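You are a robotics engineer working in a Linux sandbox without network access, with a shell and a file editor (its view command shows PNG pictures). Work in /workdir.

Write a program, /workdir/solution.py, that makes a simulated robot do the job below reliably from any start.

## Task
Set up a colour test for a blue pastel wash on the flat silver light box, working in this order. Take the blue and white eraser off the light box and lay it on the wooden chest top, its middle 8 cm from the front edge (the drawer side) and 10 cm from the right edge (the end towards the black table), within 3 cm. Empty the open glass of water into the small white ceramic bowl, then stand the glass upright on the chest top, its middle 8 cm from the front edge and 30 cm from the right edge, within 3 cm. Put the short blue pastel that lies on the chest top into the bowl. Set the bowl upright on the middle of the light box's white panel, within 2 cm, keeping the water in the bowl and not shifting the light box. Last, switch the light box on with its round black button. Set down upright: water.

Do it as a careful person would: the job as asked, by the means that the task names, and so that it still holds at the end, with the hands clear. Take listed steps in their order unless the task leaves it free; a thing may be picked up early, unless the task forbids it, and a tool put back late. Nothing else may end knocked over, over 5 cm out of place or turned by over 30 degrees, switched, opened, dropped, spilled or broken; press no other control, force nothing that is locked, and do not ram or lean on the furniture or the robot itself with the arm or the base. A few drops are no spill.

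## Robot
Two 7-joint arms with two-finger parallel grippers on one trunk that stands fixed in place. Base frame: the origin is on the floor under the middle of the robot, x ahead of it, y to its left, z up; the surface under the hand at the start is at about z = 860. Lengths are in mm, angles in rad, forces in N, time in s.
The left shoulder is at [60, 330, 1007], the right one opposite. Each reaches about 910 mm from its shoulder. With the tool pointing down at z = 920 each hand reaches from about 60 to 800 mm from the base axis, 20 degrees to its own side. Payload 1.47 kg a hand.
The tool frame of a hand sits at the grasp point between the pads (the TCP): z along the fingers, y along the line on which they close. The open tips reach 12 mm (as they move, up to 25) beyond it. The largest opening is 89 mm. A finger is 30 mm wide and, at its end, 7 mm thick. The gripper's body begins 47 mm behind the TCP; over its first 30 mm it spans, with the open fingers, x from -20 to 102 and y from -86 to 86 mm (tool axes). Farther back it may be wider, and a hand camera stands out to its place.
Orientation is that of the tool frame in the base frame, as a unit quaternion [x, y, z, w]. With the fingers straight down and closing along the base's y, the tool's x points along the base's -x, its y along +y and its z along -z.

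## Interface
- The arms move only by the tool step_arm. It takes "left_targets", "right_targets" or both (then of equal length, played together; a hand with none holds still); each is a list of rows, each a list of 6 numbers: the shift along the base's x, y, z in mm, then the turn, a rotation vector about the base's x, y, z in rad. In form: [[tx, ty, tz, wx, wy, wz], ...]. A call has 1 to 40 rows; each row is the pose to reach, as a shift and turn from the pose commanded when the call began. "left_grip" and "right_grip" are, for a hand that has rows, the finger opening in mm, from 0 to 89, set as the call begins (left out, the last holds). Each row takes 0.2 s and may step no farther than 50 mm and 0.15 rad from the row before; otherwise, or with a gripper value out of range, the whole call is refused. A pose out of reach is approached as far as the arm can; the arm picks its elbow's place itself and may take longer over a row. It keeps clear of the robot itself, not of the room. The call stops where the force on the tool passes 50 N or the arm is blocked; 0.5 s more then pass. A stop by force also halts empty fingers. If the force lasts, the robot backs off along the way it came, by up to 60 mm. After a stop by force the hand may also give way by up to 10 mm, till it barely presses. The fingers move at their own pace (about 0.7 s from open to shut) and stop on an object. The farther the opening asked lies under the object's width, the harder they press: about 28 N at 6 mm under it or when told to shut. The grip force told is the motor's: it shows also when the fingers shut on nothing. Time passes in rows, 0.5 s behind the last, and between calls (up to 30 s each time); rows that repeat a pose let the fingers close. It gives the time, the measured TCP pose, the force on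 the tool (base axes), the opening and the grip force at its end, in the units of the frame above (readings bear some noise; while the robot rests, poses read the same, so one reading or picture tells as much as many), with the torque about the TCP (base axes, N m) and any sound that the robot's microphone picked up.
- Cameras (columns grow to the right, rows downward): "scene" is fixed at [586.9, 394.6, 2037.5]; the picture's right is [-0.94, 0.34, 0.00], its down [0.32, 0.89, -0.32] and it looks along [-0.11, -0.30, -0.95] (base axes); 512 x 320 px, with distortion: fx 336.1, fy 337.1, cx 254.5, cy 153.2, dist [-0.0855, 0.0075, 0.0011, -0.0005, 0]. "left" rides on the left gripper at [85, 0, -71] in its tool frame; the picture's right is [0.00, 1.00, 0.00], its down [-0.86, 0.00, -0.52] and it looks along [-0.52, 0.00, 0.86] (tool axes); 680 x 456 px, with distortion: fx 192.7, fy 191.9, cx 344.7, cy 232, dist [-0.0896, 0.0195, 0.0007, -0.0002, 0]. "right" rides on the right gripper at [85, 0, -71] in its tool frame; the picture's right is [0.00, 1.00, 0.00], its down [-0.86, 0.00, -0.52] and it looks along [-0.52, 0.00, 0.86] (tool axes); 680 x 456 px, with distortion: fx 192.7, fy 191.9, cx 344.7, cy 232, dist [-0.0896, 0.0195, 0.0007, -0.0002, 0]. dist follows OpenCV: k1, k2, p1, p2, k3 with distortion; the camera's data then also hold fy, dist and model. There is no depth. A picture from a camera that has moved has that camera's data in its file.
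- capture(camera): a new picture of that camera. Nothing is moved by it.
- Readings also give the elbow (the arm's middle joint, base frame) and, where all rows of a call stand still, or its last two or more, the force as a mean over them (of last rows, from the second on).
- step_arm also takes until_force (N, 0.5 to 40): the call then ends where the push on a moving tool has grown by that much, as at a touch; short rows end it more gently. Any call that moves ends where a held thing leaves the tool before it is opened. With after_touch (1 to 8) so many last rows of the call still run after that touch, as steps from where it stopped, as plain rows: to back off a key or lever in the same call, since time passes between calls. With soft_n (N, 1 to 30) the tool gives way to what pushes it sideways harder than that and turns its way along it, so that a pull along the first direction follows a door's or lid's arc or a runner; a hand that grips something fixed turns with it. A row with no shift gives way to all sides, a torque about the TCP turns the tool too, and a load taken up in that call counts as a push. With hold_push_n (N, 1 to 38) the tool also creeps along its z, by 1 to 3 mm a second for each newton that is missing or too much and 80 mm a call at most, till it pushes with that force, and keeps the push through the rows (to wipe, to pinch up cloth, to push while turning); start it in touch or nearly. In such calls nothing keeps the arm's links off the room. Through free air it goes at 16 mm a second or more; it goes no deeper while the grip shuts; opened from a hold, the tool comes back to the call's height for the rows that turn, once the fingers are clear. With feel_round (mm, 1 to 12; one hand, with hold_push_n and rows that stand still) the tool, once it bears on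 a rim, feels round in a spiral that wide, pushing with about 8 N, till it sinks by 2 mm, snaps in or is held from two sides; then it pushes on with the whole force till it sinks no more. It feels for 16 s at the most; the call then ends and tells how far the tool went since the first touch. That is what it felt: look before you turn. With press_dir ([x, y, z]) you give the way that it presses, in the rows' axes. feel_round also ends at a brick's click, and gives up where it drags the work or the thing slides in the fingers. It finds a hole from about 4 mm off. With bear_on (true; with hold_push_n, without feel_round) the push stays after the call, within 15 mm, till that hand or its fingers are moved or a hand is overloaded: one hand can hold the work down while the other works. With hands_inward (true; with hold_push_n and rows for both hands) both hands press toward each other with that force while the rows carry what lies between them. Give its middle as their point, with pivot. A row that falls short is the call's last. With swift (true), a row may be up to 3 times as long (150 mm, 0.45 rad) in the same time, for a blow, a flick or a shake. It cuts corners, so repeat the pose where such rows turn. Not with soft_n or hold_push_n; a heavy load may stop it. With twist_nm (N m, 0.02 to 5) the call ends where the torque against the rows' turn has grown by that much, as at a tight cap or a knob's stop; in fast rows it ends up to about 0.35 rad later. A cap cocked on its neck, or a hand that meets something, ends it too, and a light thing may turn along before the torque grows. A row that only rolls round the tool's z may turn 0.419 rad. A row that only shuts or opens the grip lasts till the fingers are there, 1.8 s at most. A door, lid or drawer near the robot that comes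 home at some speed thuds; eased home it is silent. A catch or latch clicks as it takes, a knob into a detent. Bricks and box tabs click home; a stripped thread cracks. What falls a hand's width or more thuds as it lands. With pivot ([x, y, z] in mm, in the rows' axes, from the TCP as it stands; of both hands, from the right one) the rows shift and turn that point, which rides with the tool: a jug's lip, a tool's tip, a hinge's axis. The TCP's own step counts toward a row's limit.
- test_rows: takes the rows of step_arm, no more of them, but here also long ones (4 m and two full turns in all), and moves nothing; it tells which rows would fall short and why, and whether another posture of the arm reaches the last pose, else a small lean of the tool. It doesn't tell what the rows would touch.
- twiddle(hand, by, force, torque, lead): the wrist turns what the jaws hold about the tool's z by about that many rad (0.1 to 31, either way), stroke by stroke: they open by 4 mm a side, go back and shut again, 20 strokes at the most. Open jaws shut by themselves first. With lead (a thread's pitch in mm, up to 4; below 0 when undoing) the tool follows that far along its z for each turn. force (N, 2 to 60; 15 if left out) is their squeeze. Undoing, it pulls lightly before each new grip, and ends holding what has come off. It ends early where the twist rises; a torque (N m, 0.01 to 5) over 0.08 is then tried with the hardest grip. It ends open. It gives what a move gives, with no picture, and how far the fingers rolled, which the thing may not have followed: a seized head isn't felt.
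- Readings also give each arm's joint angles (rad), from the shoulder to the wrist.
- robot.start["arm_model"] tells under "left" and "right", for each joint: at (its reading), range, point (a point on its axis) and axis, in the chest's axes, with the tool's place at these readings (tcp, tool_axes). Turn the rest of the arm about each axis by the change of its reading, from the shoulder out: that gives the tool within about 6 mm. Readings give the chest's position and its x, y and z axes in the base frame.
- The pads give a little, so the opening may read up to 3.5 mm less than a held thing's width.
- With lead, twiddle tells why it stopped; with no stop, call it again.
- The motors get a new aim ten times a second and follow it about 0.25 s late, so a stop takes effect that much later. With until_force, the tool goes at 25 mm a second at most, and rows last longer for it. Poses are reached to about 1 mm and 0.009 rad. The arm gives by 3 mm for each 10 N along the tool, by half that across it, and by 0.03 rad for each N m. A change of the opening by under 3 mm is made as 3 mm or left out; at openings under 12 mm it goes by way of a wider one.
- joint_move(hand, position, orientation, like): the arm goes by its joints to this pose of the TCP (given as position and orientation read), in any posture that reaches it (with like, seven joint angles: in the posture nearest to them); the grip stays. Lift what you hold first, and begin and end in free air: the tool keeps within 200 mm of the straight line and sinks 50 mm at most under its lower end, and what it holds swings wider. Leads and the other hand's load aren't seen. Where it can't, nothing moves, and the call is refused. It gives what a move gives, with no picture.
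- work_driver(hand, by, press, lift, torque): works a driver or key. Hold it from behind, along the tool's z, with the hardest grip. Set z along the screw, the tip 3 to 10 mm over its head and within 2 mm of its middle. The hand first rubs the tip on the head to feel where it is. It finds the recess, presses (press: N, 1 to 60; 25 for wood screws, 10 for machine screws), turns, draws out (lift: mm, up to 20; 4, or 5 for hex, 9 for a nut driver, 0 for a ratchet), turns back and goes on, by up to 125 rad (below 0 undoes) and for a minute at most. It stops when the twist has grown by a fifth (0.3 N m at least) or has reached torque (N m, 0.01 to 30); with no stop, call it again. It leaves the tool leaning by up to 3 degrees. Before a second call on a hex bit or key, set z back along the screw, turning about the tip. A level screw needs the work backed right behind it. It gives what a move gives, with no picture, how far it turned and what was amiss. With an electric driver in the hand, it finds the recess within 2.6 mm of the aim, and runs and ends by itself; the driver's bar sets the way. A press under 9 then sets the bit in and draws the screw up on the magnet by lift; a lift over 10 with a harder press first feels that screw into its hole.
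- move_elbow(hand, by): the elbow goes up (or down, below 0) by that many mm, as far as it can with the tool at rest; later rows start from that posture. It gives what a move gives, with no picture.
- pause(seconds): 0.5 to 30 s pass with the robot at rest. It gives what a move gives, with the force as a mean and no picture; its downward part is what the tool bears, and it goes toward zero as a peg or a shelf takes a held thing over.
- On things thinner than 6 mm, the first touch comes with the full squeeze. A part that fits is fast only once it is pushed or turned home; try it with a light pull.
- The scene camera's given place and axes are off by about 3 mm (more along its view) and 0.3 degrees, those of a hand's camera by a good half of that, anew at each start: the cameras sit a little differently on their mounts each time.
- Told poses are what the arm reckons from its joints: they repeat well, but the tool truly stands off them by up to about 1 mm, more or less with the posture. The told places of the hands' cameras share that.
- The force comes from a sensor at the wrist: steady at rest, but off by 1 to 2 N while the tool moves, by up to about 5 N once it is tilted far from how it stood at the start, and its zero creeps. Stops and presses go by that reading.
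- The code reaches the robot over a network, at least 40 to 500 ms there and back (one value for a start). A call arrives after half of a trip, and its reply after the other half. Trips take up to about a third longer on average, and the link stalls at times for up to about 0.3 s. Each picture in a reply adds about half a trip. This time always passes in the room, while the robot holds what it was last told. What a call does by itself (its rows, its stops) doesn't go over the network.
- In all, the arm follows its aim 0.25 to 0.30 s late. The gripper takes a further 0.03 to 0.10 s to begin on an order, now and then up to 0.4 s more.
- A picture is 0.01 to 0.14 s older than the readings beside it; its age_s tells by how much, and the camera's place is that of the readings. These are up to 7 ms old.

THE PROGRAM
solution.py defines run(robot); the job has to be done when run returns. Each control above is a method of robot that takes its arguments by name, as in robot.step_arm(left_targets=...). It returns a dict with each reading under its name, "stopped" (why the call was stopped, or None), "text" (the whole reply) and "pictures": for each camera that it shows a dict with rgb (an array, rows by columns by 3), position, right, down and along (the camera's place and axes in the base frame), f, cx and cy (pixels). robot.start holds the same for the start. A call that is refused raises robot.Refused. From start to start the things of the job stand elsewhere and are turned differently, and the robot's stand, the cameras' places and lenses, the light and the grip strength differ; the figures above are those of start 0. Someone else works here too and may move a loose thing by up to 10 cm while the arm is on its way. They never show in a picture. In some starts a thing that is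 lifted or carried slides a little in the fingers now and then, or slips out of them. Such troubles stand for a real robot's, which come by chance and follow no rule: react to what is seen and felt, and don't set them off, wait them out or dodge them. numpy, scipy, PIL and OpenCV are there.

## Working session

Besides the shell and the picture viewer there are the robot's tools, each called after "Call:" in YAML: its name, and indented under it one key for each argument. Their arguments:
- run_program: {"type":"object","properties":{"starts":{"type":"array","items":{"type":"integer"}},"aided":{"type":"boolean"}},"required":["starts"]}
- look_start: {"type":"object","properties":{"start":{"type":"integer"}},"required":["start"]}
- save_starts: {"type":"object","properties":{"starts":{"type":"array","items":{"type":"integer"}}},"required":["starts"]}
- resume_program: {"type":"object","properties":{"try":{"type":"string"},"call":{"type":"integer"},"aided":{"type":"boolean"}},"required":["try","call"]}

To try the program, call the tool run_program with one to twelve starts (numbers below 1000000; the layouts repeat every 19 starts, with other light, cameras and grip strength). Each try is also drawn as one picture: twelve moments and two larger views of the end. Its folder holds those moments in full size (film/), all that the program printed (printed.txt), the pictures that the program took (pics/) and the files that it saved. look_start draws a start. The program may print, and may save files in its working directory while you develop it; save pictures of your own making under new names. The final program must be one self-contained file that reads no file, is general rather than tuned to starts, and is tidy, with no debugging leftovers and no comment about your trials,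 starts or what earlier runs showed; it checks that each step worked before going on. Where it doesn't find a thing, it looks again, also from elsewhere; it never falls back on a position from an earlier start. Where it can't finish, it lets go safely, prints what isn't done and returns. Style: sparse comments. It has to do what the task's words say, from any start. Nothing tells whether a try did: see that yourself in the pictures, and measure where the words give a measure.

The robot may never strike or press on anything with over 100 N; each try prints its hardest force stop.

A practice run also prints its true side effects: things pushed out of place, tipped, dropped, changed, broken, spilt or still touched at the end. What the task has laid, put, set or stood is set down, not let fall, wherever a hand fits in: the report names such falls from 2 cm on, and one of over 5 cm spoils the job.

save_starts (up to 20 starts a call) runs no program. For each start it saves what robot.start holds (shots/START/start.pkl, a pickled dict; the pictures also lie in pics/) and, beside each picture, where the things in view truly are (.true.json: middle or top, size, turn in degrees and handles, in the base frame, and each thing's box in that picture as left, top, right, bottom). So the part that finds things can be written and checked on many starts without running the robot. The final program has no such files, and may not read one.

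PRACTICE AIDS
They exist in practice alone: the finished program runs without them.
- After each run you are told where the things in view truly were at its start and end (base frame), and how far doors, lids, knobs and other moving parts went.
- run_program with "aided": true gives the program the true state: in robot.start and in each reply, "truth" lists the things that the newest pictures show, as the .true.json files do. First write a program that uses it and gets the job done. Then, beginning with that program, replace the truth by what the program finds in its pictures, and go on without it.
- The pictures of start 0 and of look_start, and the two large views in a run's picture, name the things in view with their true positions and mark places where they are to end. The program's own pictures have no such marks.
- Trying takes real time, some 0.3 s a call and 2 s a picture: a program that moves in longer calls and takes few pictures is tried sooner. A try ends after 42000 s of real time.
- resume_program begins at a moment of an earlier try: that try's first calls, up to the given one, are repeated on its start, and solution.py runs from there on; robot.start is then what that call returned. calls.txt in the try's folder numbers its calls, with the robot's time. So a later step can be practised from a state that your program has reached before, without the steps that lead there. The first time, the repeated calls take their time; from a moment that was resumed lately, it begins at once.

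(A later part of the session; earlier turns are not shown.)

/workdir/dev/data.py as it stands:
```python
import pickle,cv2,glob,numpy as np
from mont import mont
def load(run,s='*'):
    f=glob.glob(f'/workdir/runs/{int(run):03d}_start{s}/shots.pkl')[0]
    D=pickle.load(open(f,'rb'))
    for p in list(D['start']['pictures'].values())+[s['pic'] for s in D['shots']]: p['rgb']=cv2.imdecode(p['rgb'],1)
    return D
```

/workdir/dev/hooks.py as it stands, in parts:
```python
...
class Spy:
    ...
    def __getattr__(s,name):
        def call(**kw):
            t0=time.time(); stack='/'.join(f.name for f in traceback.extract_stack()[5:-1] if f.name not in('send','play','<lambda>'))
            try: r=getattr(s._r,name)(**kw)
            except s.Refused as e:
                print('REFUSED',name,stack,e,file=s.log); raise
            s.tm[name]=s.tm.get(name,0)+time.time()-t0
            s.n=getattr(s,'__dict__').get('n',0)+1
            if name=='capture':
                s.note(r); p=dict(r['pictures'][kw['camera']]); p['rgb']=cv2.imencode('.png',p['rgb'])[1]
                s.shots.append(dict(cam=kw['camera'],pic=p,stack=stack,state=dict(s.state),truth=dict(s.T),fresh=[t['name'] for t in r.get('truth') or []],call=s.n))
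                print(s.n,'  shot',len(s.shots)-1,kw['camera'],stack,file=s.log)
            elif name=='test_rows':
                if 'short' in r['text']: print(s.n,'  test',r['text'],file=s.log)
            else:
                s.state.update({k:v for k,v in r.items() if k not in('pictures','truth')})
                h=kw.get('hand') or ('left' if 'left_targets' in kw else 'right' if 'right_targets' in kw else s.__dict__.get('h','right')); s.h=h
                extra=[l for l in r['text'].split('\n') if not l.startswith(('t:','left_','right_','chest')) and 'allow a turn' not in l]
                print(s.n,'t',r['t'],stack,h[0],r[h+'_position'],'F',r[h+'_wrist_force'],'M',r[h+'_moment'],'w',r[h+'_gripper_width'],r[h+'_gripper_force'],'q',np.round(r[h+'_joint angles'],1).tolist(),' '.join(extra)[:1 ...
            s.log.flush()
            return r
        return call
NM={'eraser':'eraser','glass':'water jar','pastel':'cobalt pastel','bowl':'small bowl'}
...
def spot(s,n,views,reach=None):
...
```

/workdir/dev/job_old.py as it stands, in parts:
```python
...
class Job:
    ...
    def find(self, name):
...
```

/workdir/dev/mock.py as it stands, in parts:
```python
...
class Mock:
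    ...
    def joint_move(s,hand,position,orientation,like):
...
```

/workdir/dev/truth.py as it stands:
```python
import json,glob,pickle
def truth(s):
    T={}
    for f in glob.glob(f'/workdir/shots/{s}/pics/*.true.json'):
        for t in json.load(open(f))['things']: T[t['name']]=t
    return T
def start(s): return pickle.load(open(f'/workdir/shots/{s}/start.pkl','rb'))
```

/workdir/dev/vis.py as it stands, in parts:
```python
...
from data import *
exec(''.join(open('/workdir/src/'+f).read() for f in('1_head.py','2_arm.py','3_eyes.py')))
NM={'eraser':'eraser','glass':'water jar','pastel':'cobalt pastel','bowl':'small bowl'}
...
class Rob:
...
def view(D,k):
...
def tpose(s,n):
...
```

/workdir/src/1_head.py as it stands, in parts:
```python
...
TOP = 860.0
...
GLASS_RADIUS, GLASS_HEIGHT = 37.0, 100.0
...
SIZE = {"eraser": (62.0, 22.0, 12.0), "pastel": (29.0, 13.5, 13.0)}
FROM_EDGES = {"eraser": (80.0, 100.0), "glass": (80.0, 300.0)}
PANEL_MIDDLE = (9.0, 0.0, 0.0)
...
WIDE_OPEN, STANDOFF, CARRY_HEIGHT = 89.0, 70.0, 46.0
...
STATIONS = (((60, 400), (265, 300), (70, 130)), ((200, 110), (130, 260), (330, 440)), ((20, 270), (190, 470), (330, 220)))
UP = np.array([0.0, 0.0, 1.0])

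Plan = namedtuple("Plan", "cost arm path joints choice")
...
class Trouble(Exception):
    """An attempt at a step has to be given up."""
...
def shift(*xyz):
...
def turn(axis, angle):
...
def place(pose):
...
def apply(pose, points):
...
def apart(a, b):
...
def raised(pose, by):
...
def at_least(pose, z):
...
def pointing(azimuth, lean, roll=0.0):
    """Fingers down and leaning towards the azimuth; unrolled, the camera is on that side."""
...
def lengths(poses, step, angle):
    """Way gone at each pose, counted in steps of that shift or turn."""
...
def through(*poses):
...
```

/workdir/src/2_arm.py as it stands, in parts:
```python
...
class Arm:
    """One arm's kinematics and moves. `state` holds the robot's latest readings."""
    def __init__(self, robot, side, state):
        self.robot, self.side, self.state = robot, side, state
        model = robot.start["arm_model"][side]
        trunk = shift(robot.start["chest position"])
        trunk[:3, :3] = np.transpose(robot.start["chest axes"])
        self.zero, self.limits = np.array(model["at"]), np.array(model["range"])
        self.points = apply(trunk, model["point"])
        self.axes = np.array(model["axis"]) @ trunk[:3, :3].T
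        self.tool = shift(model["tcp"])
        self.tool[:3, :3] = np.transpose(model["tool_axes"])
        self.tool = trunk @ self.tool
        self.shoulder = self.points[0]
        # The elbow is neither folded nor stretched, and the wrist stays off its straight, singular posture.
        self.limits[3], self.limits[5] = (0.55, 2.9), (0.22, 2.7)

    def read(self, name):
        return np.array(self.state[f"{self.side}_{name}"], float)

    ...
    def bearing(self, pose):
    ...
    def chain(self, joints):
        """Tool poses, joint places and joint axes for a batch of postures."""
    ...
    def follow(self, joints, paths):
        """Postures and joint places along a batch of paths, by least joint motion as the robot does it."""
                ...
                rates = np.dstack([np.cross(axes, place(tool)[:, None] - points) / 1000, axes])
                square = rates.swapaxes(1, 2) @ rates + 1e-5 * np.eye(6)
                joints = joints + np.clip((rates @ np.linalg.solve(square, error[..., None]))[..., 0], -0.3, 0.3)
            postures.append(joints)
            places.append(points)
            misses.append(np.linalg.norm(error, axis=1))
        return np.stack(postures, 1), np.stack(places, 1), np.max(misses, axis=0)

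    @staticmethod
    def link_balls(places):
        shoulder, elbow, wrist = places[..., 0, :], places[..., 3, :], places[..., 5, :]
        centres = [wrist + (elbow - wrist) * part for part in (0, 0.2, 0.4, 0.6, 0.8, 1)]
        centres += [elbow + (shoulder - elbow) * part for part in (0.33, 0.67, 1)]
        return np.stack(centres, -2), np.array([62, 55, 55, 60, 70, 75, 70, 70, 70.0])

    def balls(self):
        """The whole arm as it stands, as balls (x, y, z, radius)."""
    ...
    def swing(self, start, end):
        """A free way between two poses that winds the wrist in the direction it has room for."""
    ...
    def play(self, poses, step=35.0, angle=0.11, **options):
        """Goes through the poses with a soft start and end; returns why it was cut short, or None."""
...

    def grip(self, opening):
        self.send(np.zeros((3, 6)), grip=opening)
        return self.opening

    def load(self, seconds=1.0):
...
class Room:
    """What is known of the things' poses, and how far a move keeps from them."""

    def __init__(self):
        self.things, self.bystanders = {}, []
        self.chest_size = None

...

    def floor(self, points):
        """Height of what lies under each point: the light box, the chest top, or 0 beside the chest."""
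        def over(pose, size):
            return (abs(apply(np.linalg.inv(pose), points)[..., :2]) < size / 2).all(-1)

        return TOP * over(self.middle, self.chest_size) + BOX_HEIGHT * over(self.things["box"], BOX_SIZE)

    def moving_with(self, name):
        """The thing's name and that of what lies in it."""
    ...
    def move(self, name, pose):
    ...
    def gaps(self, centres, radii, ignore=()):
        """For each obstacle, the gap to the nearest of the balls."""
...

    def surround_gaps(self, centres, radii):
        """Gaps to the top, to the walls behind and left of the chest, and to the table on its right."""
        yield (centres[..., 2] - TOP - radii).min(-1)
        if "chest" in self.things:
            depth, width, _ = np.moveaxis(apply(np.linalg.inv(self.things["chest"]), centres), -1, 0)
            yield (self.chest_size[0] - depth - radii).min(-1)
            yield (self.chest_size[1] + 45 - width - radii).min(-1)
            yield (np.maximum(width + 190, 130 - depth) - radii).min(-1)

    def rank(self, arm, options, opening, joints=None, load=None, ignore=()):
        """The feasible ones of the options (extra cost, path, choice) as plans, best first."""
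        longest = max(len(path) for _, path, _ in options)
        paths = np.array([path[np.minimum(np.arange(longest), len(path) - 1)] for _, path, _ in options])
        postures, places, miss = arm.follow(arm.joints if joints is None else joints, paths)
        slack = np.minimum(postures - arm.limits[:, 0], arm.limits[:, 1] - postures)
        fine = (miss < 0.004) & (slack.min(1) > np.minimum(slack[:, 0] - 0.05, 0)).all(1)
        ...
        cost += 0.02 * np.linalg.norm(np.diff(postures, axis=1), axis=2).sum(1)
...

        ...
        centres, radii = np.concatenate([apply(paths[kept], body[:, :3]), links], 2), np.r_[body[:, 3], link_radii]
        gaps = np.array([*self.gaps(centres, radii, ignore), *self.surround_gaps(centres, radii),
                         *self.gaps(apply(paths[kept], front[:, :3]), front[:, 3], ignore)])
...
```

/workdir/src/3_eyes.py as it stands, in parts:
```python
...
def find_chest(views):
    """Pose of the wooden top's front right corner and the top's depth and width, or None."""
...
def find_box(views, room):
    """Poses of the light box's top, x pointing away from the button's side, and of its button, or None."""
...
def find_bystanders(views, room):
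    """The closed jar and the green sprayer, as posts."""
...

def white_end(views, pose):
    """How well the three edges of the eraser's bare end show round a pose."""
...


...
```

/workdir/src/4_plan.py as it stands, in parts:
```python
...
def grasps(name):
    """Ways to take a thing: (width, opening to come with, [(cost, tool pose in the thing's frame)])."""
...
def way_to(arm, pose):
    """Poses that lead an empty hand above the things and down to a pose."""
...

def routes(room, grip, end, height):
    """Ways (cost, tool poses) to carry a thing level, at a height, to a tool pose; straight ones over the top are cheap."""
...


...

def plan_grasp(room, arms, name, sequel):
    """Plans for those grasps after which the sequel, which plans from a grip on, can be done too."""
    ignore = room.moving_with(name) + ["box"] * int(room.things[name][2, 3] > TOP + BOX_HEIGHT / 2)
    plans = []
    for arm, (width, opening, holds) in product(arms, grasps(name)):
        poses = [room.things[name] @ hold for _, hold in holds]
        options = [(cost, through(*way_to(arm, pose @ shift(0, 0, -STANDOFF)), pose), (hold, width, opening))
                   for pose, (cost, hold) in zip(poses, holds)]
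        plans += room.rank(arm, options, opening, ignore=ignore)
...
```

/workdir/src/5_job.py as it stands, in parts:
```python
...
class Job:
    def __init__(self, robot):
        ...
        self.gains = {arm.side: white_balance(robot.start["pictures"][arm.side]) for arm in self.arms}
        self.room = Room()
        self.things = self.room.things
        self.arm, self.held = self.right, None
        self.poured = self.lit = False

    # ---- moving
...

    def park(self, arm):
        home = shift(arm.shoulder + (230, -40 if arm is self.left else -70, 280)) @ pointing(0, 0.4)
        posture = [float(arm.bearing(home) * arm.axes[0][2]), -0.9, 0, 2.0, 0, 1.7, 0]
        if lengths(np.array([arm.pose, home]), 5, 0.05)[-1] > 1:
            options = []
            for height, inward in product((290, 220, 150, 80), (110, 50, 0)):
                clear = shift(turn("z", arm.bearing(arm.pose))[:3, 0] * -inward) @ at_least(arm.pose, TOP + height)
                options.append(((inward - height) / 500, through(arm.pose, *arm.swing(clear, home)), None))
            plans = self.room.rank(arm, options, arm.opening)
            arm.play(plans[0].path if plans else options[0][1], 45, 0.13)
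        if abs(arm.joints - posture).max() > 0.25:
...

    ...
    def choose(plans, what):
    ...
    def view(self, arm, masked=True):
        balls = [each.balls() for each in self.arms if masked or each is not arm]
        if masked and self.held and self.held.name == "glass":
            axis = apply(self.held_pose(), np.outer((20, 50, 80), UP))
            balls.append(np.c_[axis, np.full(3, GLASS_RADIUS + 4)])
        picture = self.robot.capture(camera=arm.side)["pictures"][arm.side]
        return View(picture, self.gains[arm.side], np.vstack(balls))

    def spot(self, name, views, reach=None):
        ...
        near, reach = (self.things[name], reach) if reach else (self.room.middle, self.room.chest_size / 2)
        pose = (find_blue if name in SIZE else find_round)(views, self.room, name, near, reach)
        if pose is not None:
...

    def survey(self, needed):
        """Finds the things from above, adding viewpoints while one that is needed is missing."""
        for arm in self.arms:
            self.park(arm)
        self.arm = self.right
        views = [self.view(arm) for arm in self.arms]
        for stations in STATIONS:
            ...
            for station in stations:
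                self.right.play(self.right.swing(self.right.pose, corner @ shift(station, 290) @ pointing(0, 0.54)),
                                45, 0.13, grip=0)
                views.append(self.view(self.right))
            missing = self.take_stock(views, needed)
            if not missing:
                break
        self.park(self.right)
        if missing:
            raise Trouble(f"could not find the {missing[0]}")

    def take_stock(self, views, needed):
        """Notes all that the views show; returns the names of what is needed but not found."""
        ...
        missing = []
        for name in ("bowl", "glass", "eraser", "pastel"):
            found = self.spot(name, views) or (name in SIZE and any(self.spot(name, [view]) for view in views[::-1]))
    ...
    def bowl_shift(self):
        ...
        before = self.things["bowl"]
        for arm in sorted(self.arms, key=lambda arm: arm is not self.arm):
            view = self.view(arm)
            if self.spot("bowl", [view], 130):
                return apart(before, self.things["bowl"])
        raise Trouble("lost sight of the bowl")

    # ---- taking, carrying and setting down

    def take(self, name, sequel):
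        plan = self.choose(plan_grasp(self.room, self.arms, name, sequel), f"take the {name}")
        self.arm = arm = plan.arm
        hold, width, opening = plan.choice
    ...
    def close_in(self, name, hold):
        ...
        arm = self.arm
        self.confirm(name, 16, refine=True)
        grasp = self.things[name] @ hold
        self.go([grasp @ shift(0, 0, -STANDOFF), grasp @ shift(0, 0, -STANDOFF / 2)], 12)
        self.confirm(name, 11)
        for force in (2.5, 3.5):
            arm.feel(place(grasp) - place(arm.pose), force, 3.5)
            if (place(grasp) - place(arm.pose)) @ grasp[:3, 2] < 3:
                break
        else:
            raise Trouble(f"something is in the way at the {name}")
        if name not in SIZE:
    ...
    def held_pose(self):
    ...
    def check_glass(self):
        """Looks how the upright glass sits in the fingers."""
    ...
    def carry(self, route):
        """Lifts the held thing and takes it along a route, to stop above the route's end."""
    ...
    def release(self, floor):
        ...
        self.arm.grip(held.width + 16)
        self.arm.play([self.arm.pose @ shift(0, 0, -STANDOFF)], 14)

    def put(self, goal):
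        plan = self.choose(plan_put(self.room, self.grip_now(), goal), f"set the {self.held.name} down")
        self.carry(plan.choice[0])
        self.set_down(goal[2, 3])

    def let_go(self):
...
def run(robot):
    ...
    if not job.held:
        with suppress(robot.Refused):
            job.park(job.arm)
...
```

View /workdir/runs/009_start18/film.png

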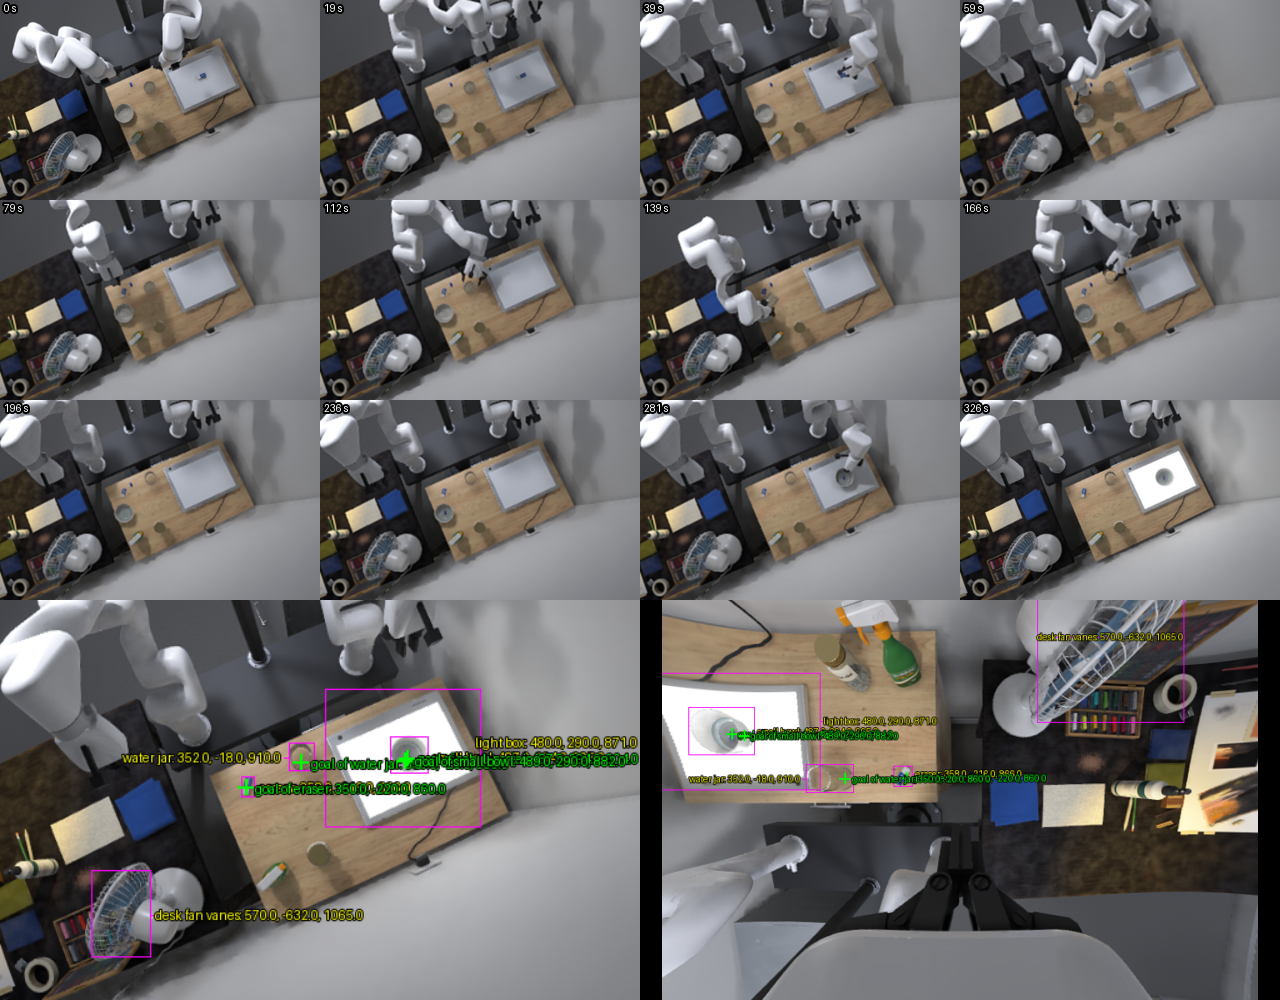

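```bash
cd /workdir/dev && sed -n 27,31p ../runs/009_start18/calls.txt | cut -c1-400; cat > t_park.py <<'E'
from vis import *
D=load(9,18)
s=D['shots'][6]; st=dict(s['state'])
A={h:Arm(Rob(D),h,st) for h in('right','left')}
arm=A['left']
print(arm.limits)
for q in ([1.1, -0.9, -0.2, 1.8, -0.5, 1.9, 0.7],[1.4, 0.4, -0.3, 1.7, 0.0, 0.9, 0.4]):
    t,p,a=arm.chain(np.array([q])); print(np.round(place(t[0])),np.round(p[0]).tolist())
room=Room(); room.things['chest'],room.chest_size=find_chest([view(D,k) for k in range(5)]); print(place(room.things['chest']),room.chest_size)
q=np.array([1.4, 0.4, -0.3, 1.7, 0.0, 0.9, 0.4]); t=arm.chain(q[None])[0][0]
st['left_position']=place(t); st['left_orientation']=Rotation.from_matrix(t[:3,:3]).as_quat(); st['left_joint angles']=q
home = shift(arm.shoulder + (230, -40, 280)) @ pointing(0, 0.4)
options=[]
for height, inward in product((290, 220, 150, 80), (110, 50, 0)):
    clear = shift(turn("z", arm.bearing(arm.pose))[:3, 0] * -inward) @ at_least(arm.pose, TOP + height)
    options.append(((inward - height) / 500, through(arm.pose, *arm.swing(clear, home)), None))
    P,pl,m=arm.follow(q,options[-1][1][None]); print(height,inward,np.round(P[0,-1],2),np.round(pl[0,-1,3]))
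print([p.cost for p in room.rank(arm,options,38)])
E
python t_park.py; grep -h "park" ../runs/009_*/log.txt | grep -o " [lr] .* q \[[^]]*\]" | awk '{print $1, $(NF-6),$(NF-5),$(NF-4)}' | sort | uniq -c | sort -k2,2 -k3,3 | head -60
```

```text
27 60.1 s step_arm
28 62.5 s step_arm
29 68.1 s step_arm
30 70.0 s joint_move
31 70.1 s capture
[[-3.05433  3.05433]
 [-2.02458  2.05949]
 [-3.05433  3.05433]
 [ 0.55     2.9    ]
 [-3.05433  3.05433]
 [ 0.22     2.7    ]
 [-3.05433  3.05433]]
[ 292.  293. 1297.] [[60.0, 330.0, 1007.0], [60.0, 330.0, 1007.0], [-44.0, 534.0, 1189.0], [-20.0, 511.0, 1229.0], [140.0, 350.0, 1498.0], [140.0, 350.0, 1498.0], [231.0, 298.0, 1434.0]]
[ 332. -215.  927.] [[60.0, 330.0, 1007.0], [60.0, 330.0, 1007.0], [80.0, 217.0, 1277.0], [103.0, 175.0, 1257.0], [259.0, -124.0, 1157.0], [259.0, -124.0, 1157.0], [307.0, -201.0, 1074.0]]
[ 270.25 -315.25  860.  ] [520. 859.]
290 110 [ 1.17 -0.91 -0.2   1.82 -0.54  1.94  0.76] [  -7.  518. 1228.]
290 50 [ 1.19 -0.91 -0.21  1.82 -0.55  1.94  0.77] [  -4.  519. 1228.]
290 0 [ 1.2  -0.91 -0.21  1.82 -0.55  1.95  0.78] [  -2.  520. 1227.]
220 110 [ 1.15 -0.9  -0.2   1.82 -0.53  1.93  0.75] [ -12.  515. 1229.]
220 50 [ 1.16 -0.9  -0.2   1.82 -0.54  1.94  0.76] [  -9.  517. 1228.]
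220 0 [ 1.18 -0.91 -0.2   1.82 -0.54  1.94  0.77] [  -6.  518. 1228.]
150 110 [ 1.13 -0.9  -0.2   1.82 -0.52  1.92  0.73] [ -15.  513. 1230.]
150 50 [ 1.15 -0.9  -0.2   1.82 -0.53  1.93  0.75] [ -12.  515. 1229.]
150 0 [ 1.16 -0.9  -0.2   1.82 -0.53  1.93  0.76] [  -9.  516. 1228.]
80 110 [ 1.11 -0.9  -0.19  1.83 -0.51  1.92  0.73] [ -18.  511. 1230.]
80 50 [ 1.14 -0.9  -0.2   1.82 -0.52  1.92  0.74] [ -14.  514. 1229.]
80 0 [ 1.16 -0.9  -0.2   1.82 -0.53  1.93  0.75] [ -10.  516. 1229.]
[]
      1 l [-0.0, -0.8, 0.1,
      1 l [-0.0, -0.9, 0.1,
      1 l [-0.1, -0.9, 0.1,
      4 l [-0.2, -0.9, 0.1,
      1 l [-0.3, -0.9, 0.2,
      1 l [-0.4, -0.9, 0.2,
      1 l [-0.7, -0.9, 0.2,
     18 l [0.1, -0.8, 0.1,
      2 l [0.2, -0.8, 0.0,
      1 l [0.3, -0.8, 0.0,
      1 l [0.4, -0.8, -0.0,
      1 l [0.6, -0.8, -0.1,
      1 l [0.7, -0.9, -0.1,
      2 l [0.9, -0.9, -0.2,
      1 l [1.1, -0.9, -0.2,
      4 r [-0.1, -0.8, -0.1,
     64 r [-0.2, -0.8, -0.1,
      4 r [-0.3, -0.8, -0.0,
     29 r [-0.3, -0.8, -0.1,
      1 r [-0.4, -0.8, -0.0,
      1 r [-0.5, -0.8, -0.0,
      1 r [-0.5, -0.8, 0.0,
      1 r [-0.8, -0.8, 0.1,
      2 r [-1.2, -1.1, 1.5,
      2 r [-1.2, -1.1, 1.6,
      1 r [0.0, -0.8, -0.2,
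      1 r [0.1, -0.8, -0.2,
      1 r [0.1, -0.9, -0.2,
      3 r [0.2, -0.9, -0.2,
      1 r [0.5, -0.9, -0.3,
```

```bash
cd /workdir/dev && cat > t_glance.py <<'E'
from vis import *
warnings.simplefilter('ignore')
for st in eval(sys.argv[1]):
    D=load(9,st); S=D['shots']
    room=Room(); V=[view(D,k) for k in range(5)]
    room.things['chest'],room.chest_size=find_chest(V); room.things['box'],_=find_box(V,room); room.bystanders=find_bystanders(V,room)
    print('==',st)
    for k,s in enumerate(S):
        parked='survey' in s['stack'] and abs(s['state'][s['cam']+'_position'][2]-1287)<3
        last='confirm' in s['stack'] and 'confirm' not in S[k+1]['stack'] if k+1<len(S) else False
        if not(parked or last): continue
        for n in NM: room.things[n]=tpose(s,n)
        v=view(D,k); out=[]
        for n in ('glass','bowl','eraser','pastel'):
            p=(find_blue if n in SIZE else find_round)([v],room,n,room.things[n],110)
            out.append('%s:%s'%(n[0],'--' if p is None else '%2.0f'%apart(p,room.things[n])))
        print(k,s['cam'][0],'park' if parked else 'GRIP',*out)
E
export OMP_NUM_THREADS=1 OPENBLAS_NUM_THREADS=1; python t_glance.py "(0,10,12)" > /tmp/g0 & python t_glance.py "(14,18)" > /tmp/g1; wait; paste /tmp/g0 /tmp/g1
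```

```text
== 0	== 14
0 r park g: 6 b: 4 e: 9 p: 2	0 r park g:10 b: 3 e:14 p: 5
1 l park g: 3 b: 6 e: 3 p: 3	1 l park g: 5 b: 6 e: 3 p: 3
6 l GRIP g:-- b:-- e: 3 p:--	6 l GRIP g:-- b:-- e: 2 p:--
7 r park g: 6 b: 4 e: 9 p: 2	7 r park g: 9 b: 3 e: 5 p: 6
8 l park g: 3 b: 7 e: 3 p: 4	8 l park g: 6 b: 6 e: 7 p: 3
13 l GRIP g:-- b:-- e: 3 p:--	14 r GRIP g: 2 b: 5 e:20 p:--
14 r park g: 6 b: 1 e: 3 p: 2	22 r park g:-- b: 3 e: 5 p: 6
15 l park g: 3 b: 7 e: 2 p: 3	23 l park g: 4 b: 6 e: 7 p: 3
21 r GRIP g: 1 b: 3 e: 4 p:--	28 r GRIP g:-- b:-- e:-- p: 2
29 r park g:-- b: 3 e: 3 p: 4	30 r park g:10 b: 5 e: 5 p:11
30 l park g: 1 b: 9 e: 4 p: 3	31 l park g: 4 b: 6 e: 7 p: 9
35 r GRIP g:-- b:-- e:-- p: 2	37 l GRIP g:-- b: 1 e:-- p: 9
37 r park g:12 b: 4 e: 3 p: 7	38 r park g:-- b: 9 e: 5 p:22
38 l park g: 1 b: 4 e: 4 p: 6	39 l park g: 4 b: 6 e: 8 p: 4
44 l GRIP g:-- b: 1 e:-- p:10	== 18
45 r park g: 7 b:11 e: 3 p:18	0 r park g:10 b: 4 e:13 p: 6
46 l park g: 1 b: 7 e: 3 p: 5	1 l park g: 3 b:11 e: 3 p: 6
== 10	6 l GRIP g:-- b:-- e: 1 p:--
0 r park g: 5 b: 4 e: 8 p: 2	7 r park g:10 b: 4 e: 6 p: 6
1 l park g: 2 b: 4 e: 1 p: 1	8 l park g: 4 b:11 e: 8 p: 7
6 l GRIP g:-- b:-- e: 4 p:--	14 r GRIP g: 2 b: 8 e: 3 p: 3
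7 r park g: 6 b: 3 e: 2 p: 3	22 r park g: 7 b: 4 e: 5 p: 6
8 l park g: 4 b: 4 e: 7 p: 1	23 l park g: 4 b:10 e: 8 p: 7
14 r GRIP g: 0 b: 1 e:19 p:--	28 r GRIP g:-- b:-- e:16 p: 3
22 r park g:12 b: 4 e: 3 p: 3	30 r park g: 7 b: 5 e: 5 p: 7
23 l park g: 6 b: 4 e: 7 p: 1	31 l park g: 3 b:10 e: 8 p: 4
28 r GRIP g:-- b:-- e:-- p: 1	37 l GRIP g:-- b: 1 e: 1 p:10
30 r park g: 4 b: 5 e: 2 p: 7	38 r park g: 5 b:15 e: 6 p:--
31 l park g: 6 b: 4 e: 7 p: 8	39 l park g: 3 b: 6 e: 7 p:--
37 l GRIP g:-- b: 1 e:-- p:12	
38 r park g: 8 b:10 e: 2 p:--	
39 l park g: 0 b: 2 e: 7 p:--	
== 12	
0 r park g: 4 b: 5 e: 5 p: 4	
1 l park g: 2 b: 8 e: 2 p: 3	
6 l GRIP g:-- b:-- e: 1 p:--	
7 r park g: 4 b: 4 e: 4 p: 3	
8 l park g: 2 b: 7 e: 5 p: 2	
14 r GRIP g: 1 b: 5 e:-- p:--	
15 r park g: 7 b: 4 e: 4 p: 4	
16 l park g: 2 b: 7 e: 5 p: 3	
22 r GRIP g: 1 b: 5 e:-- p:--	
30 r park g:12 b: 4 e: 4 p: 4	
31 l park g: 1 b: 7 e: 5 p: 3	
36 r GRIP g:-- b: 5 e: 1 p: 3	
38 r park g:11 b: 5 e: 4 p: 6	
39 l park g: 2 b: 4 e: 5 p: 8	
45 l GRIP g:-- b: 2 e:24 p:10	
46 r park g:11 b: 6 e: 4 p:--	
47 l park g: 1 b: 4 e: 4 p:--	
```

```bash
cd /workdir/dev && cat mock.py; cat > t_self.py <<'E'
from vis import *
D=load(9,0)
st=dict(D['shots'][28]['state'])
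A={h:Arm(Rob(D),h,st) for h in('right','left')}
arm=A['right']; q=np.array([-1.2, -1.1, 1.6, 1.1, 0.1, 2.1, 1.7])
goal=arm.pose; goal[:3,3]=[339.1, 37.6, 1095.5]
P,_,_=arm.follow(q,np.array([[goal,goal]])); st['right_position']=place(goal); st['right_joint angles']=P[0,-1]
a,b=arm.balls(),A['left'].balls()
d=np.linalg.norm(a[:,None,:3]-b[:,:3],axis=-1)-a[:,None,3]-b[:,3]
i,j=np.unravel_index(d.argmin(),d.shape); print(d.min(),a[i].round(),b[j].round(),len(a))
E
python t_self.py
```

```text
import sys,glob,time,io,contextlib
from truth import truth,start
exec(''.join(open(f).read() for f in sorted(glob.glob('/workdir/src/[1-5]_*.py'))))
class Mock:
    class Refused(Exception): pass
    def __init__(s,k,seed=None):
        s.start=start(k); s.st={a:b for a,b in s.start.items() if a not in('pictures','arm_model')}; s.A={h:Arm(s,h,s.st) for h in('left','right')}
        T=truth(k); P=lambda n,z,y=1:shift(*T[n]['centre'][:2],z)@turn('z',y*np.radians(T[n]['yaw']))
        c=shift(np.array(T['chest top']['top'])+[-264,-430,0]); s.room=r=Room(); r.chest_size=np.array([525.,860])
        r.things.update(chest=c,box=c@shift(210,610,22),button=c@shift(70,445,24),glass=P('water jar',860,0),bowl=P('small bowl',860,0),pastel=P('cobalt pastel',860),eraser=c@shift(199,610,22)@turn('z',-1.57))
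        r.bystanders=[Post(*place(r.on_chest(380,230))[:2],38,992),Post(*place(r.on_chest(386,85))[:2],54,1086)]
        s.rng=np.random.default_rng(seed); s.held=None; s.n=0; s.notes=[]; s.mover=None; s.bias=s.rng.normal(0,1.5,2)
    def displace(s,n):
        r=s.room; rad={'glass':38,'bowl':60,'pastel':15,'eraser':33}[n]
        for _ in range(200):
            a=s.rng.uniform(0,7); p=shift(s.rng.uniform(30,100)*np.array([np.cos(a),np.sin(a)]),0)@r.things[n]
            if (r.floor(apply(p,ring(rad+GAP,0,16)))==p[2,3]).all() and all(np.hypot(q.x-p[0,3],q.y-p[1,3])>rad+q.radius+GAP for q in r.posts(r.moving_with(n))):
                r.move(n,p); s.notes.append(f'MOVED {n} to {np.round(place(p)-place(r.things["chest"]))[:2]}'); return
    def setpose(s,h,P,q):
        s.st[h+'_position']=place(P).tolist(); s.st[h+'_orientation']=Rotation.from_matrix(P[:3,:3]).as_quat().tolist(); s.st[h+'_joint angles']=list(q)
    def reply(s,stop=None): s.n+=1; return dict(s.st,stopped=stop,text='')
    def step_arm(s,**k):
        h='left' if 'left_targets' in k else 'right'; A=s.A[h]; R=np.array(k[h+'_targets']); P0=A.pose; J=s.job; stop=None
        assert len(R)<=40 and np.linalg.norm(np.diff(np.vstack([0*R[0],R])[:,:3],axis=0),axis=1).max()<=50
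        rr=Rotation.from_rotvec(np.vstack([0*R[0],R])[:,3:]); assert (rr[1:]*rr[:-1].inv()).magnitude().max()<=.15
        P=np.tile(P0,(len(R),1,1)); P[:,:3,3]+=R[:,:3]; P[:,:3,:3]=Rotation.from_rotvec(R[:,3:]).as_matrix()@P0[:3,:3]
        if 'until_force' in k and J.held: P=P[:-6]; stop='touch'
        q,_,m=A.follow(A.joints,P[None]); q=q[0]
        if m[0]>.06 or (q<A.limits[:,0]-.08).any() or (q>A.limits[:,1]+.08).any(): s.notes.append(f'LIMIT {sys._getframe(3).f_code.co_name}/{sys._getframe(4).f_code.co_name} miss {m[0]:.3f} J{np.flatnonzero(((q<A.limits[:,0])|(q>A.limits[:,1])).any(0))+1}')
        s.setpose(h,P[-1],q[-1])
        if J.held: e=P[-1]@np.linalg.inv(J.held.hold); s.room.move(J.held.name,shift(place(e))@turn('z',yaw_of(e)))
        if h+'_grip' in k:
            g=k[h+'_grip']; shut=sys._getframe(3).f_code.co_name=='take'
            s.st[h+'_gripper_width']=(g+9 if g else 6) if shut else g; s.st[h+'_gripper_force']=25*shut
        return s.reply(stop)
    def joint_move(s,hand,position,orientation,like):
        P=shift(position); P[:3,:3]=Rotation.from_quat(orientation).as_matrix(); s.setpose(hand,P,s.A[hand].follow(np.array(like),np.array([[P]*4]))[0][0,-1]); return s.reply()
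    def test_rows(s,**k): return dict(text='')
    def pause(s,seconds): s.st['left_mean force']=s.st['right_mean force']=[0,0,0]; return s.reply()
class MJ(Job):
    def view(s,*a,**k): return None
    def check_glass(s): pass
    def spot(s,n,views,reach=None):
        M=s.robot
        if reach and M.mover==n: M.mover=None; M.displace(n)
        p=shift(M.bias+M.rng.normal(0,1,2),0)@M.room.things[n]; p[2,3]=M.room.floor(place(p)[None])[0]
        if n not in SIZE: p[:3,:3]=s.things[n][:3,:3] if reach else np.eye(3)
        if reach and apart(p,s.things[n])>reach: return False
        s.room.move(n,p); return True
    def choose(s,plans,what):
        p=Job.choose(plans,what); c=p.choice
        s.robot.notes.append(f'{what.split()[0][:4]}:{p.arm.side[0]}{p.cost:.1f}'+(f'/w{c[1]:.0f},{c[2]:.0f},{np.arccos(-c[0][2,2]):.1f}' if 'take' in what else f'/z{(c[0][1]@np.linalg.inv(s.held.hold))[2,3]-TOP:.0f}' if s.held else '')+(f',{c[1].short}' if s.held and c[1] else ''))
        return p
GAP=10
def trial(k,seed,mover=None):
    global find_chest,find_box,find_bystanders,water_tint,glow
    M=Mock(k,seed); M.job=J=MJ(M); M.mover=mover; T=M.room.things; g=iter([0,1])
    find_chest=lambda v:(shift(M.bias,0)@T['chest'],M.room.chest_size); find_box=lambda v,r:(shift(M.bias,0)@T['box'],T['button']); find_bystanders=lambda v,r:M.room.bystanders
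    water_tint=lambda *a:1; glow=lambda *a:next(g)
    t=time.time(); o=io.StringIO()
    with contextlib.redirect_stdout(o): u=J.work()
    return u,f'{k} {seed} {"FAIL" if u else "ok"} {time.time()-t:.0f}s n{M.n} '+' '.join(M.notes)+' '+' '.join(dict.fromkeys(x.split(': ')[-1] for x in o.getvalue().splitlines()))
if __name__=='__main__':
    for k in eval(sys.argv[1]): print(trial(k,0)[1],flush=True)
-22.517777063872735 [ 281.  239. 1241.   54.] [ 288.  268. 1263.    6.] 41
```

```bash
cd /workdir && python - <<'E'
import re
def sub(f,a,b,n=1):
    s=open(f).read(); assert s.count(a)==n,(f,a,s.count(a)); open(f,'w').write(s.replace(a,b))
H,A,E,P,J=['src/'+x for x in('1_head.py','2_arm.py','3_eyes.py','4_plan.py','5_job.py')]
sub(H,'UP = np.array([0.0, 0.0, 1.0])\n','CAMERA = (85.0, 0.0, -71.0)\nUP = np.array([0.0, 0.0, 1.0])\n')
sub(A,'''        self.limits[3], self.limits[5] = (0.55, 2.9), (0.22, 2.7)
''','''        self.limits[3], self.limits[5] = (0.55, 2.9), (0.22, 2.7)
        self.home = shift(self.shoulder + (230, 30 if side == "left" else -70, 280)) @ pointing(0, 0.4)
        self.rest = np.array([self.bearing(self.home) * self.axes[0][2], -0.9, 0, 2.0, 0, 1.7, 0])
''')
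sub(A,'np.array([62, 55, 55, 60, 70, 75, 70, 70, 70.0])','np.array([72, 60, 60, 65, 85, 105, 85, 70, 70.0])')
sub(A,'''    def grip(self, opening):
''','''    def unwind(self):
        """Goes home by its joints, into the rest posture."""
        self.state.update(self.robot.joint_move(
            hand=self.side, position=place(self.home).tolist(), like=self.rest.tolist(),
            orientation=Rotation.from_matrix(self.home[:3, :3]).as_quat().tolist()))

    def grip(self, opening):
''')
sub(A,'''    def __init__(self):
        self.things, self.bystanders = {}, []
''','''    def __init__(self, arms):
        self.arms, self.things, self.bystanders = arms, {}, []
''')
sub(A,'''    def floor(self, points):''','''    def other(self, arm):
        return self.arms[arm is self.arms[0]]

    def floor(self, points):''')
sub(A,'''    def surround_gaps(self, centres, radii):
        """Gaps to the top, to the walls behind and left of the chest, and to the table on its right."""
''','''    def hides(self, name, tool):
        """Whether something stands between a small thing and the camera of a hand at that pose."""
        line = np.linspace(place(self.things[name]) + 7 * UP, place(tool @ shift(CAMERA)), 40)
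        return name in SIZE and any(gap < 0 for gap in self.gaps(line, 4, [*SIZE, "box"]))

    def surround_gaps(self, arm, centres, radii):
        """Gaps to the other hand, the top, the walls behind and left of the chest, and the table on its right."""
        for centre, radius in zip(apply(self.other(arm).pose, [(0, 0, -10), (25, 0, -110)]), (40, 85)):
            yield (np.linalg.norm(centres - centre, axis=-1) - radius - radii).min(-1)
''')
sub(A,'load=None, ignore=()):\n        """The feas','load=None, ignore=(), unwind=False):\n        """The feas')
sub(A,'''        slack = np.minimum(postures''','''        if unwind:
            tools, points, _ = arm.chain(np.linspace(postures[:, -1], arm.rest, 16, axis=1).reshape(-1, 7))
            paths, places = np.hstack([paths, tools.reshape(-1, 16, 4, 4)]), np.hstack([places, points.reshape(-1, 16, 7, 3)])
        slack = np.minimum(postures''')
sub(A,'*self.surround_gaps(centres, radii)','*self.surround_gaps(arm, centres, radii)')
sub(P,'''def routes(room''','''def plan_retreat(room, arm):
    """Plans that lift the empty hand and draw it back, all or part of the way, to where the arm can unwind."""
    options = []
    for height, inward, count in product((290, 220, 150, 80), (110, 50, 0), (5, 4, 3, 2)):
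        clear = shift(turn("z", arm.bearing(arm.pose))[:3, 0] * -inward) @ at_least(arm.pose, TOP + height)
        way = arm.swing(clear, arm.home)[:count]
        if way[-1][2, 3] > TOP + 310:
            options.append(((inward - height) / 500 - count / 4, through(arm.pose, *way), None))
    return room.rank(arm, options, arm.opening, unwind=True)


def routes(room''')
sub(P,'''def plan_grasp(room, arms, name, sequel):
    """Plans for those grasps after which the sequel, which plans from a grip on, can be done too."""
''','''def plan_grasp(room, name, sequel, tried):
    """Plans for those grasps after which the sequel, which plans from a grip on, can be done too."""
    def drawback(pose):
        repeats = sum(apart(pose @ shift(CAMERA), old @ shift(CAMERA)) < 30 for old in tried)
        return repeats ** 2 + 1.5 * room.hides(name, pose @ shift(0, 0, -STANDOFF))

''')
sub(P,'product(arms, grasps(name))','product(room.arms, grasps(name))')
sub(P,'''        options = [(cost, through(*way_to(arm, pose @ shift(0, 0, -STANDOFF)), pose), (hold, width, opening))
                   for pose, (cost, hold) in zip(poses, holds)]''','''        options = [(cost + drawback(pose), through(*way_to(arm, pose @ shift(0, 0, -STANDOFF)), pose),
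                    (hold, width, opening)) for pose, (cost, hold) in zip(poses, holds)]''')
sub(E,'''def white_end(''','''def find(views, room, name, near, reach):
    return (find_blue if name in SIZE else find_round)(views, room, name, near, reach)


def white_end(''')
sub(J,'self.room = Room()','self.room = Room(self.arms)')
sub(J,'''        self.poured = self.lit = False
''','''        self.tried, self.alarms = [], []
        self.poured = self.lit = False
''')
s=open(J).read(); a=s.index('    def park(self'); b=s.index('    @staticmethod')
open(J,'w').write(s[:a]+'''    def park(self, arm):
        away = lengths(np.array([arm.pose, arm.home]), 5, 0.05)[-1] > 1
        if away:
            stop = arm.play(self.choose(plan_retreat(self.room, arm), "draw the hand back").path, 45, 0.13)
            if stop:
                raise Trouble(f"the arm stopped: {stop}")
        if abs(arm.joints - arm.rest).max() > 0.3 or apart(arm.pose, arm.home) > 5:
            arm.unwind()

'''+s[b:])
sub(J,'''        if masked and self.held and self.held.name == "glass":
            axis = apply(self.held_pose(), np.outer((20, 50, 80), UP))
            balls.append(np.c_[axis, np.full(3, GLASS_RADIUS + 4)])
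''','''        if masked and self.held:
            radius, *heights = BULK[self.held.name]
            balls.append([(*place(self.held_pose() @ shift(0, 0, height)), radius) for height in heights])
''')
sub(H,'FROM_EDGES =','''# Balls that cover a thing: their radius and their heights above its foot.
BULK = {"bowl": (64, 23), "glass": (41, 20, 50, 80), "eraser": (35, 6), "pastel": (18, 6)}
FROM_EDGES =''')
sub(J,'pose = (find_blue if name in SIZE else find_round)(views, self.room, name, near, reach)','pose = find(views, self.room, name, near, reach)')
sub(J,'''        for arm in self.arms:
            self.park(arm)
        self.arm = self.right
''','''        for arm in (self.arm, self.room.other(self.arm)):
            self.park(arm)
        self.arm = self.right
''')
sub(J,'''                self.right.play(self.right.swing(self.right.pose, corner @ shift(station, 290) @ pointing(0, 0.54)),
                                45, 0.13, grip=0)
                views.append(self.view(self.right))
''','''                path = through(*self.arm.swing(self.arm.pose, corner @ shift(station, 290) @ pointing(0, 0.54)))
                if self.room.rank(self.arm, [(0, path, None)], 0):
                    self.arm.play(path, 45, 0.13, grip=0)
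                    views.append(self.view(self.arm))
''')
sub(J,'        self.park(self.right)\n','        self.park(self.arm)\n')
sub(J,'for name in ("bowl", "glass", "eraser", "pastel"):','for name in BULK:')
sub(J,'''        for arm in sorted(self.arms, key=lambda arm: arm is not self.arm):
            view = self.view(arm)
            if self.spot("bowl", [view], 130):
''','''        for arm in (self.arm, self.room.other(self.arm)):
            if self.spot("bowl", [self.view(arm)], 130):
''')
sub(J,'''    # ---- taking, carrying''','''    def watch_others(self, busy):
        """Makes sure with the idle hand's camera that the other things stayed put; each sighting counts once."""
        view = self.view(self.room.other(self.arm))
        for name in BULK.keys() & self.things.keys() - set(self.room.moving_with(busy)):
            pose = find([view], self.room, name, self.things[name], 110)
            if pose is not None and all(apart(pose, known) > 30 for known in (self.things[name], *self.alarms)):
                self.alarms.append(pose)
                self.room.move(name, pose)
                raise Trouble(f"the {name} has been moved")

    # ---- taking, carrying''')
sub(J,'''plan_grasp(self.room, self.arms, name, sequel), f"take the {name}")
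''','''plan_grasp(self.room, name, sequel, self.tried), f"take the {name}")
        self.tried.append(plan.path[-1])
''')
sub(J,'''        self.confirm(name, 16, refine=True)
''','''        self.confirm(name, 16, refine=True)
        self.watch_others(name)
''')
sub(J,'''            self.confirm(name, 11)

    def confirm(self, name, slack, refine=False):
''','''            self.confirm(name, 11)
        self.watch_others(name)

    def confirm(self, name, slack, refine=False):
        if self.room.hides(name, self.arm.pose):
            return
''')
sub(J,'''        self.arm.play([self.arm.pose @ shift(0, 0, -STANDOFF)], 14)
''','''        free = self.arm.pose @ shift(0, 0, -14)
        self.arm.play([free, raised(free, 50)], 14)
''')
sub(J,'''        self.carry(plan.choice[0])
''','''        self.carry(plan.choice[0])
        self.watch_others(self.held.name)
''')
sub(J,'with suppress(robot.Refused):','with suppress(Trouble, robot.Refused):')
sub('dev/mock.py','r=Room();','r=Room(None);')
sub('dev/mock.py','    def check_glass(s): pass\n','    def check_glass(s): pass\n    def watch_others(s,n): pass\n    def take_stock(s,v,n):\n        if len(v)!=5: s.robot.notes.append(f"VIEWS{len(v)}")\n        return Job.take_stock(s,v,n)\n')
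sub('dev/mock.py',"        s.robot.notes.append(f'{what.split()","        if 'draw' in what:\n            if apart(p.path[-1],p.arm.home)>5 or p.cost>-.8: s.robot.notes.append(f'back:{p.arm.side[0]}{p.cost:.1f}/{apart(p.path[-1],p.arm.home):.0f}')\n            return p\n        s.robot.notes.append(f'{what.split()")
sub('dev/hooks.py',"                extra=[l for l in r['text'].split('\\n') if not l.startswith(('t:','left_','right_','chest')) and 'allow a turn' not in l]\n","                extra=[l for l in r['text'].split('\\n') if not l.startswith(('t:','left_','right_','chest','hardest','stops so')) and 'allow a turn' not in l]\n                odd=[l for l in extra if 'as much as was asked' not in l and l!='heard: click']\n                if odd: print('!!',s.n,stack,' '.join(odd)[:160])\n")
E
./build.sh dev/hooks.py; cd dev; export OMP_NUM_THREADS=1 OPENBLAS_NUM_THREADS=1; python mock.py 'range(0,19,2)' > /tmp/m0 2>&1 & python mock.py 'range(1,19,2)' > /tmp/m1 2>&1; wait; cat /tmp/m0 /tmp/m1
```

```text
1276 solution.py
0 0 ok 27s n90 take:l2.4/w22,42,0.0 set:l2.4/z46 take:r0.6/w74,89,1.0 brin:r0.6/z46,78 set:r0.2/z46 take:l1.6/w14,34,0.2 brin:l1.4/z46 take:l1.7/w5,26,0.3 set:l1.7/z46 reac:l0.0 
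2 0 ok 32s n89 take:l2.2/w22,42,0.0 set:l2.1/z46 take:r1.2/w74,89,1.0 brin:r0.9/z46,78 set:r0.2/z46 take:r1.6/w14,34,0.0 brin:r1.5/z46 take:l1.8/w5,26,0.3 set:l1.8/z46 reac:l0.0 
4 0 ok 20s n89 take:l2.2/w22,42,0.0 set:l2.1/z46 back:l-1.1/264 take:r0.5/w74,89,1.0 brin:r0.5/z46,78 set:r0.2/z46 take:l1.6/w14,34,0.2 brin:l1.5/z46 take:l1.8/w5,26,0.3 set:l1.7/z46 reac:r0.0 
6 0 ok 27s n90 take:l2.2/w22,42,0.0 set:l2.1/z46 back:l-1.2/134 take:r1.9/w74,89,1.0 brin:r1.9/z46,78 set:r0.2/z46 take:r2.1/w14,34,0.4 brin:r1.5/z46 take:l1.7/w5,26,0.3 set:l1.7/z46 reac:l0.0 
8 0 ok 21s n88 take:l2.2/w22,42,0.0 set:l2.1/z46 take:r0.4/w74,89,1.0 brin:r0.3/z46,78 set:r0.2/z46 take:l2.1/w14,34,0.4 brin:l1.5/z46 take:l1.7/w5,26,0.3 set:l1.7/z46 reac:l0.0 
10 0 ok 18s n90 take:l2.2/w22,42,0.0 set:l2.1/z46 back:l-1.4/134 take:r0.4/w74,89,1.0 brin:r0.4/z46,78 set:r0.2/z46 take:r7.4/w14,26,0.2 brin:r3.9/z46 take:l1.8/w5,26,0.3 set:l1.8/z46 reac:l0.0 
12 0 ok 17s n90 take:l2.2/w22,42,0.0 set:l2.1/z46 take:r0.4/w74,89,1.0 brin:r0.3/z46,78 set:r0.2/z46 take:r1.9/w14,34,0.2 brin:r1.7/z46 take:l1.8/w5,26,0.3 set:l1.7/z46 reac:l0.0 
14 0 ok 10s n89 take:l2.2/w22,42,0.0 set:l2.1/z46 take:r0.4/w74,89,1.0 brin:r0.4/z46,78 set:r0.2/z46 take:r5.5/w29,49,0.2 brin:r3.0/z46 take:l1.8/w5,26,0.3 set:l1.7/z46 reac:l0.0 
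16 0 ok 10s n90 take:l3.5/w22,42,0.2 set:l3.3/z46 take:l0.4/w74,89,1.0 brin:l0.3/z46,78 set:l0.3/z46 take:r5.0/w14,34,0.6 brin:r3.0/z46 take:l1.9/w5,26,0.3 set:l1.9/z46 reac:l0.0 
18 0 ok 25s n87 take:l3.2/w22,42,0.0 set:l3.1/z46 take:r0.4/w74,89,1.0 brin:r0.3/z46,78 set:r0.2/z46 take:r1.7/w14,34,0.2 brin:r1.5/z46 take:l1.8/w5,26,0.3 set:l1.8/z46 reac:l0.0 
1 0 ok 12s n90 take:l2.3/w22,42,0.0 set:l2.2/z46 take:r0.7/w74,89,1.0 brin:r0.6/z46,78 set:r3.5/z46 take:l2.9/w14,34,0.4 brin:l2.0/z46 take:l1.8/w5,26,0.3 set:l1.7/z46 reac:l0.0 
3 0 ok 43s n89 take:l2.4/w22,42,0.0 set:l2.3/z46 back:l-1.1/266 take:r0.4/w74,89,1.0 brin:r0.4/z46,78 set:r0.2/z46 take:r1.5/w14,34,0.2 brin:r1.4/z46 take:l1.8/w5,26,0.3 set:l1.7/z46 reac:l0.0 
5 0 ok 19s n87 take:l2.2/w22,42,0.0 set:l2.1/z46 take:l3.5/w74,89,1.0 brin:l3.4/z86,78 set:l0.2/z46 take:l2.0/w14,34,0.2 brin:l1.7/z46 take:r2.0/w5,26,0.3 set:r2.0/z46 reac:r0.1 
7 0 ok 23s n90 take:l3.9/w22,42,0.0 set:l3.9/z86 take:l1.8/w74,89,1.0 brin:l1.7/z46,78 set:l0.2/z46 take:r2.0/w14,34,0.2 brin:r1.9/z46 take:l1.8/w5,26,0.3 set:l1.8/z46 reac:r0.0 
9 0 ok 21s n88 take:l4.2/w22,42,0.0 set:l4.1/z46 take:r0.4/w74,89,1.0 brin:r0.3/z46,78 set:r0.2/z46 take:r1.8/w14,34,0.2 brin:r1.6/z46 take:r1.9/w5,26,0.3 set:r1.9/z46 reac:l0.0 
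11 0 ok 26s n89 take:l2.5/w22,42,0.0 set:l2.5/z46 back:l-1.1/241 take:l1.9/w74,89,1.0 brin:l1.9/z46,78 set:l0.3/z46 take:r5.1/w29,49,0.0 brin:r2.9/z46 take:l1.9/w5,26,0.3 set:l2.0/z46 reac:l0.0 
13 0 ok 11s n88 take:l3.5/w22,42,0.2 set:l3.3/z46 back:l-1.1/294 take:r2.0/w74,89,1.0 brin:r1.2/z46,78 set:r0.2/z46 take:r2.0/w14,34,0.0 brin:r1.6/z46 take:l1.9/w5,26,0.3 set:l1.9/z46 reac:l0.0 
15 0 ok 8s n87 take:l2.3/w22,42,0.0 set:l2.2/z46 take:r0.8/w74,89,1.0 brin:r0.6/z46,78 set:r0.2/z46 take:r3.0/w14,34,0.2 brin:r2.2/z46 take:l1.7/w5,26,0.3 set:l1.7/z46 reac:r0.1 
17 0 ok 15s n89 take:l2.4/w22,42,0.0 set:l2.3/z46 take:r1.0/w74,89,1.0 brin:r0.7/z46,78 set:r0.2/z46 take:l2.2/w14,34,0.4 brin:l1.6/z46 take:l1.9/w5,26,0.3 set:l1.8/z46 reac:l0.0 
```

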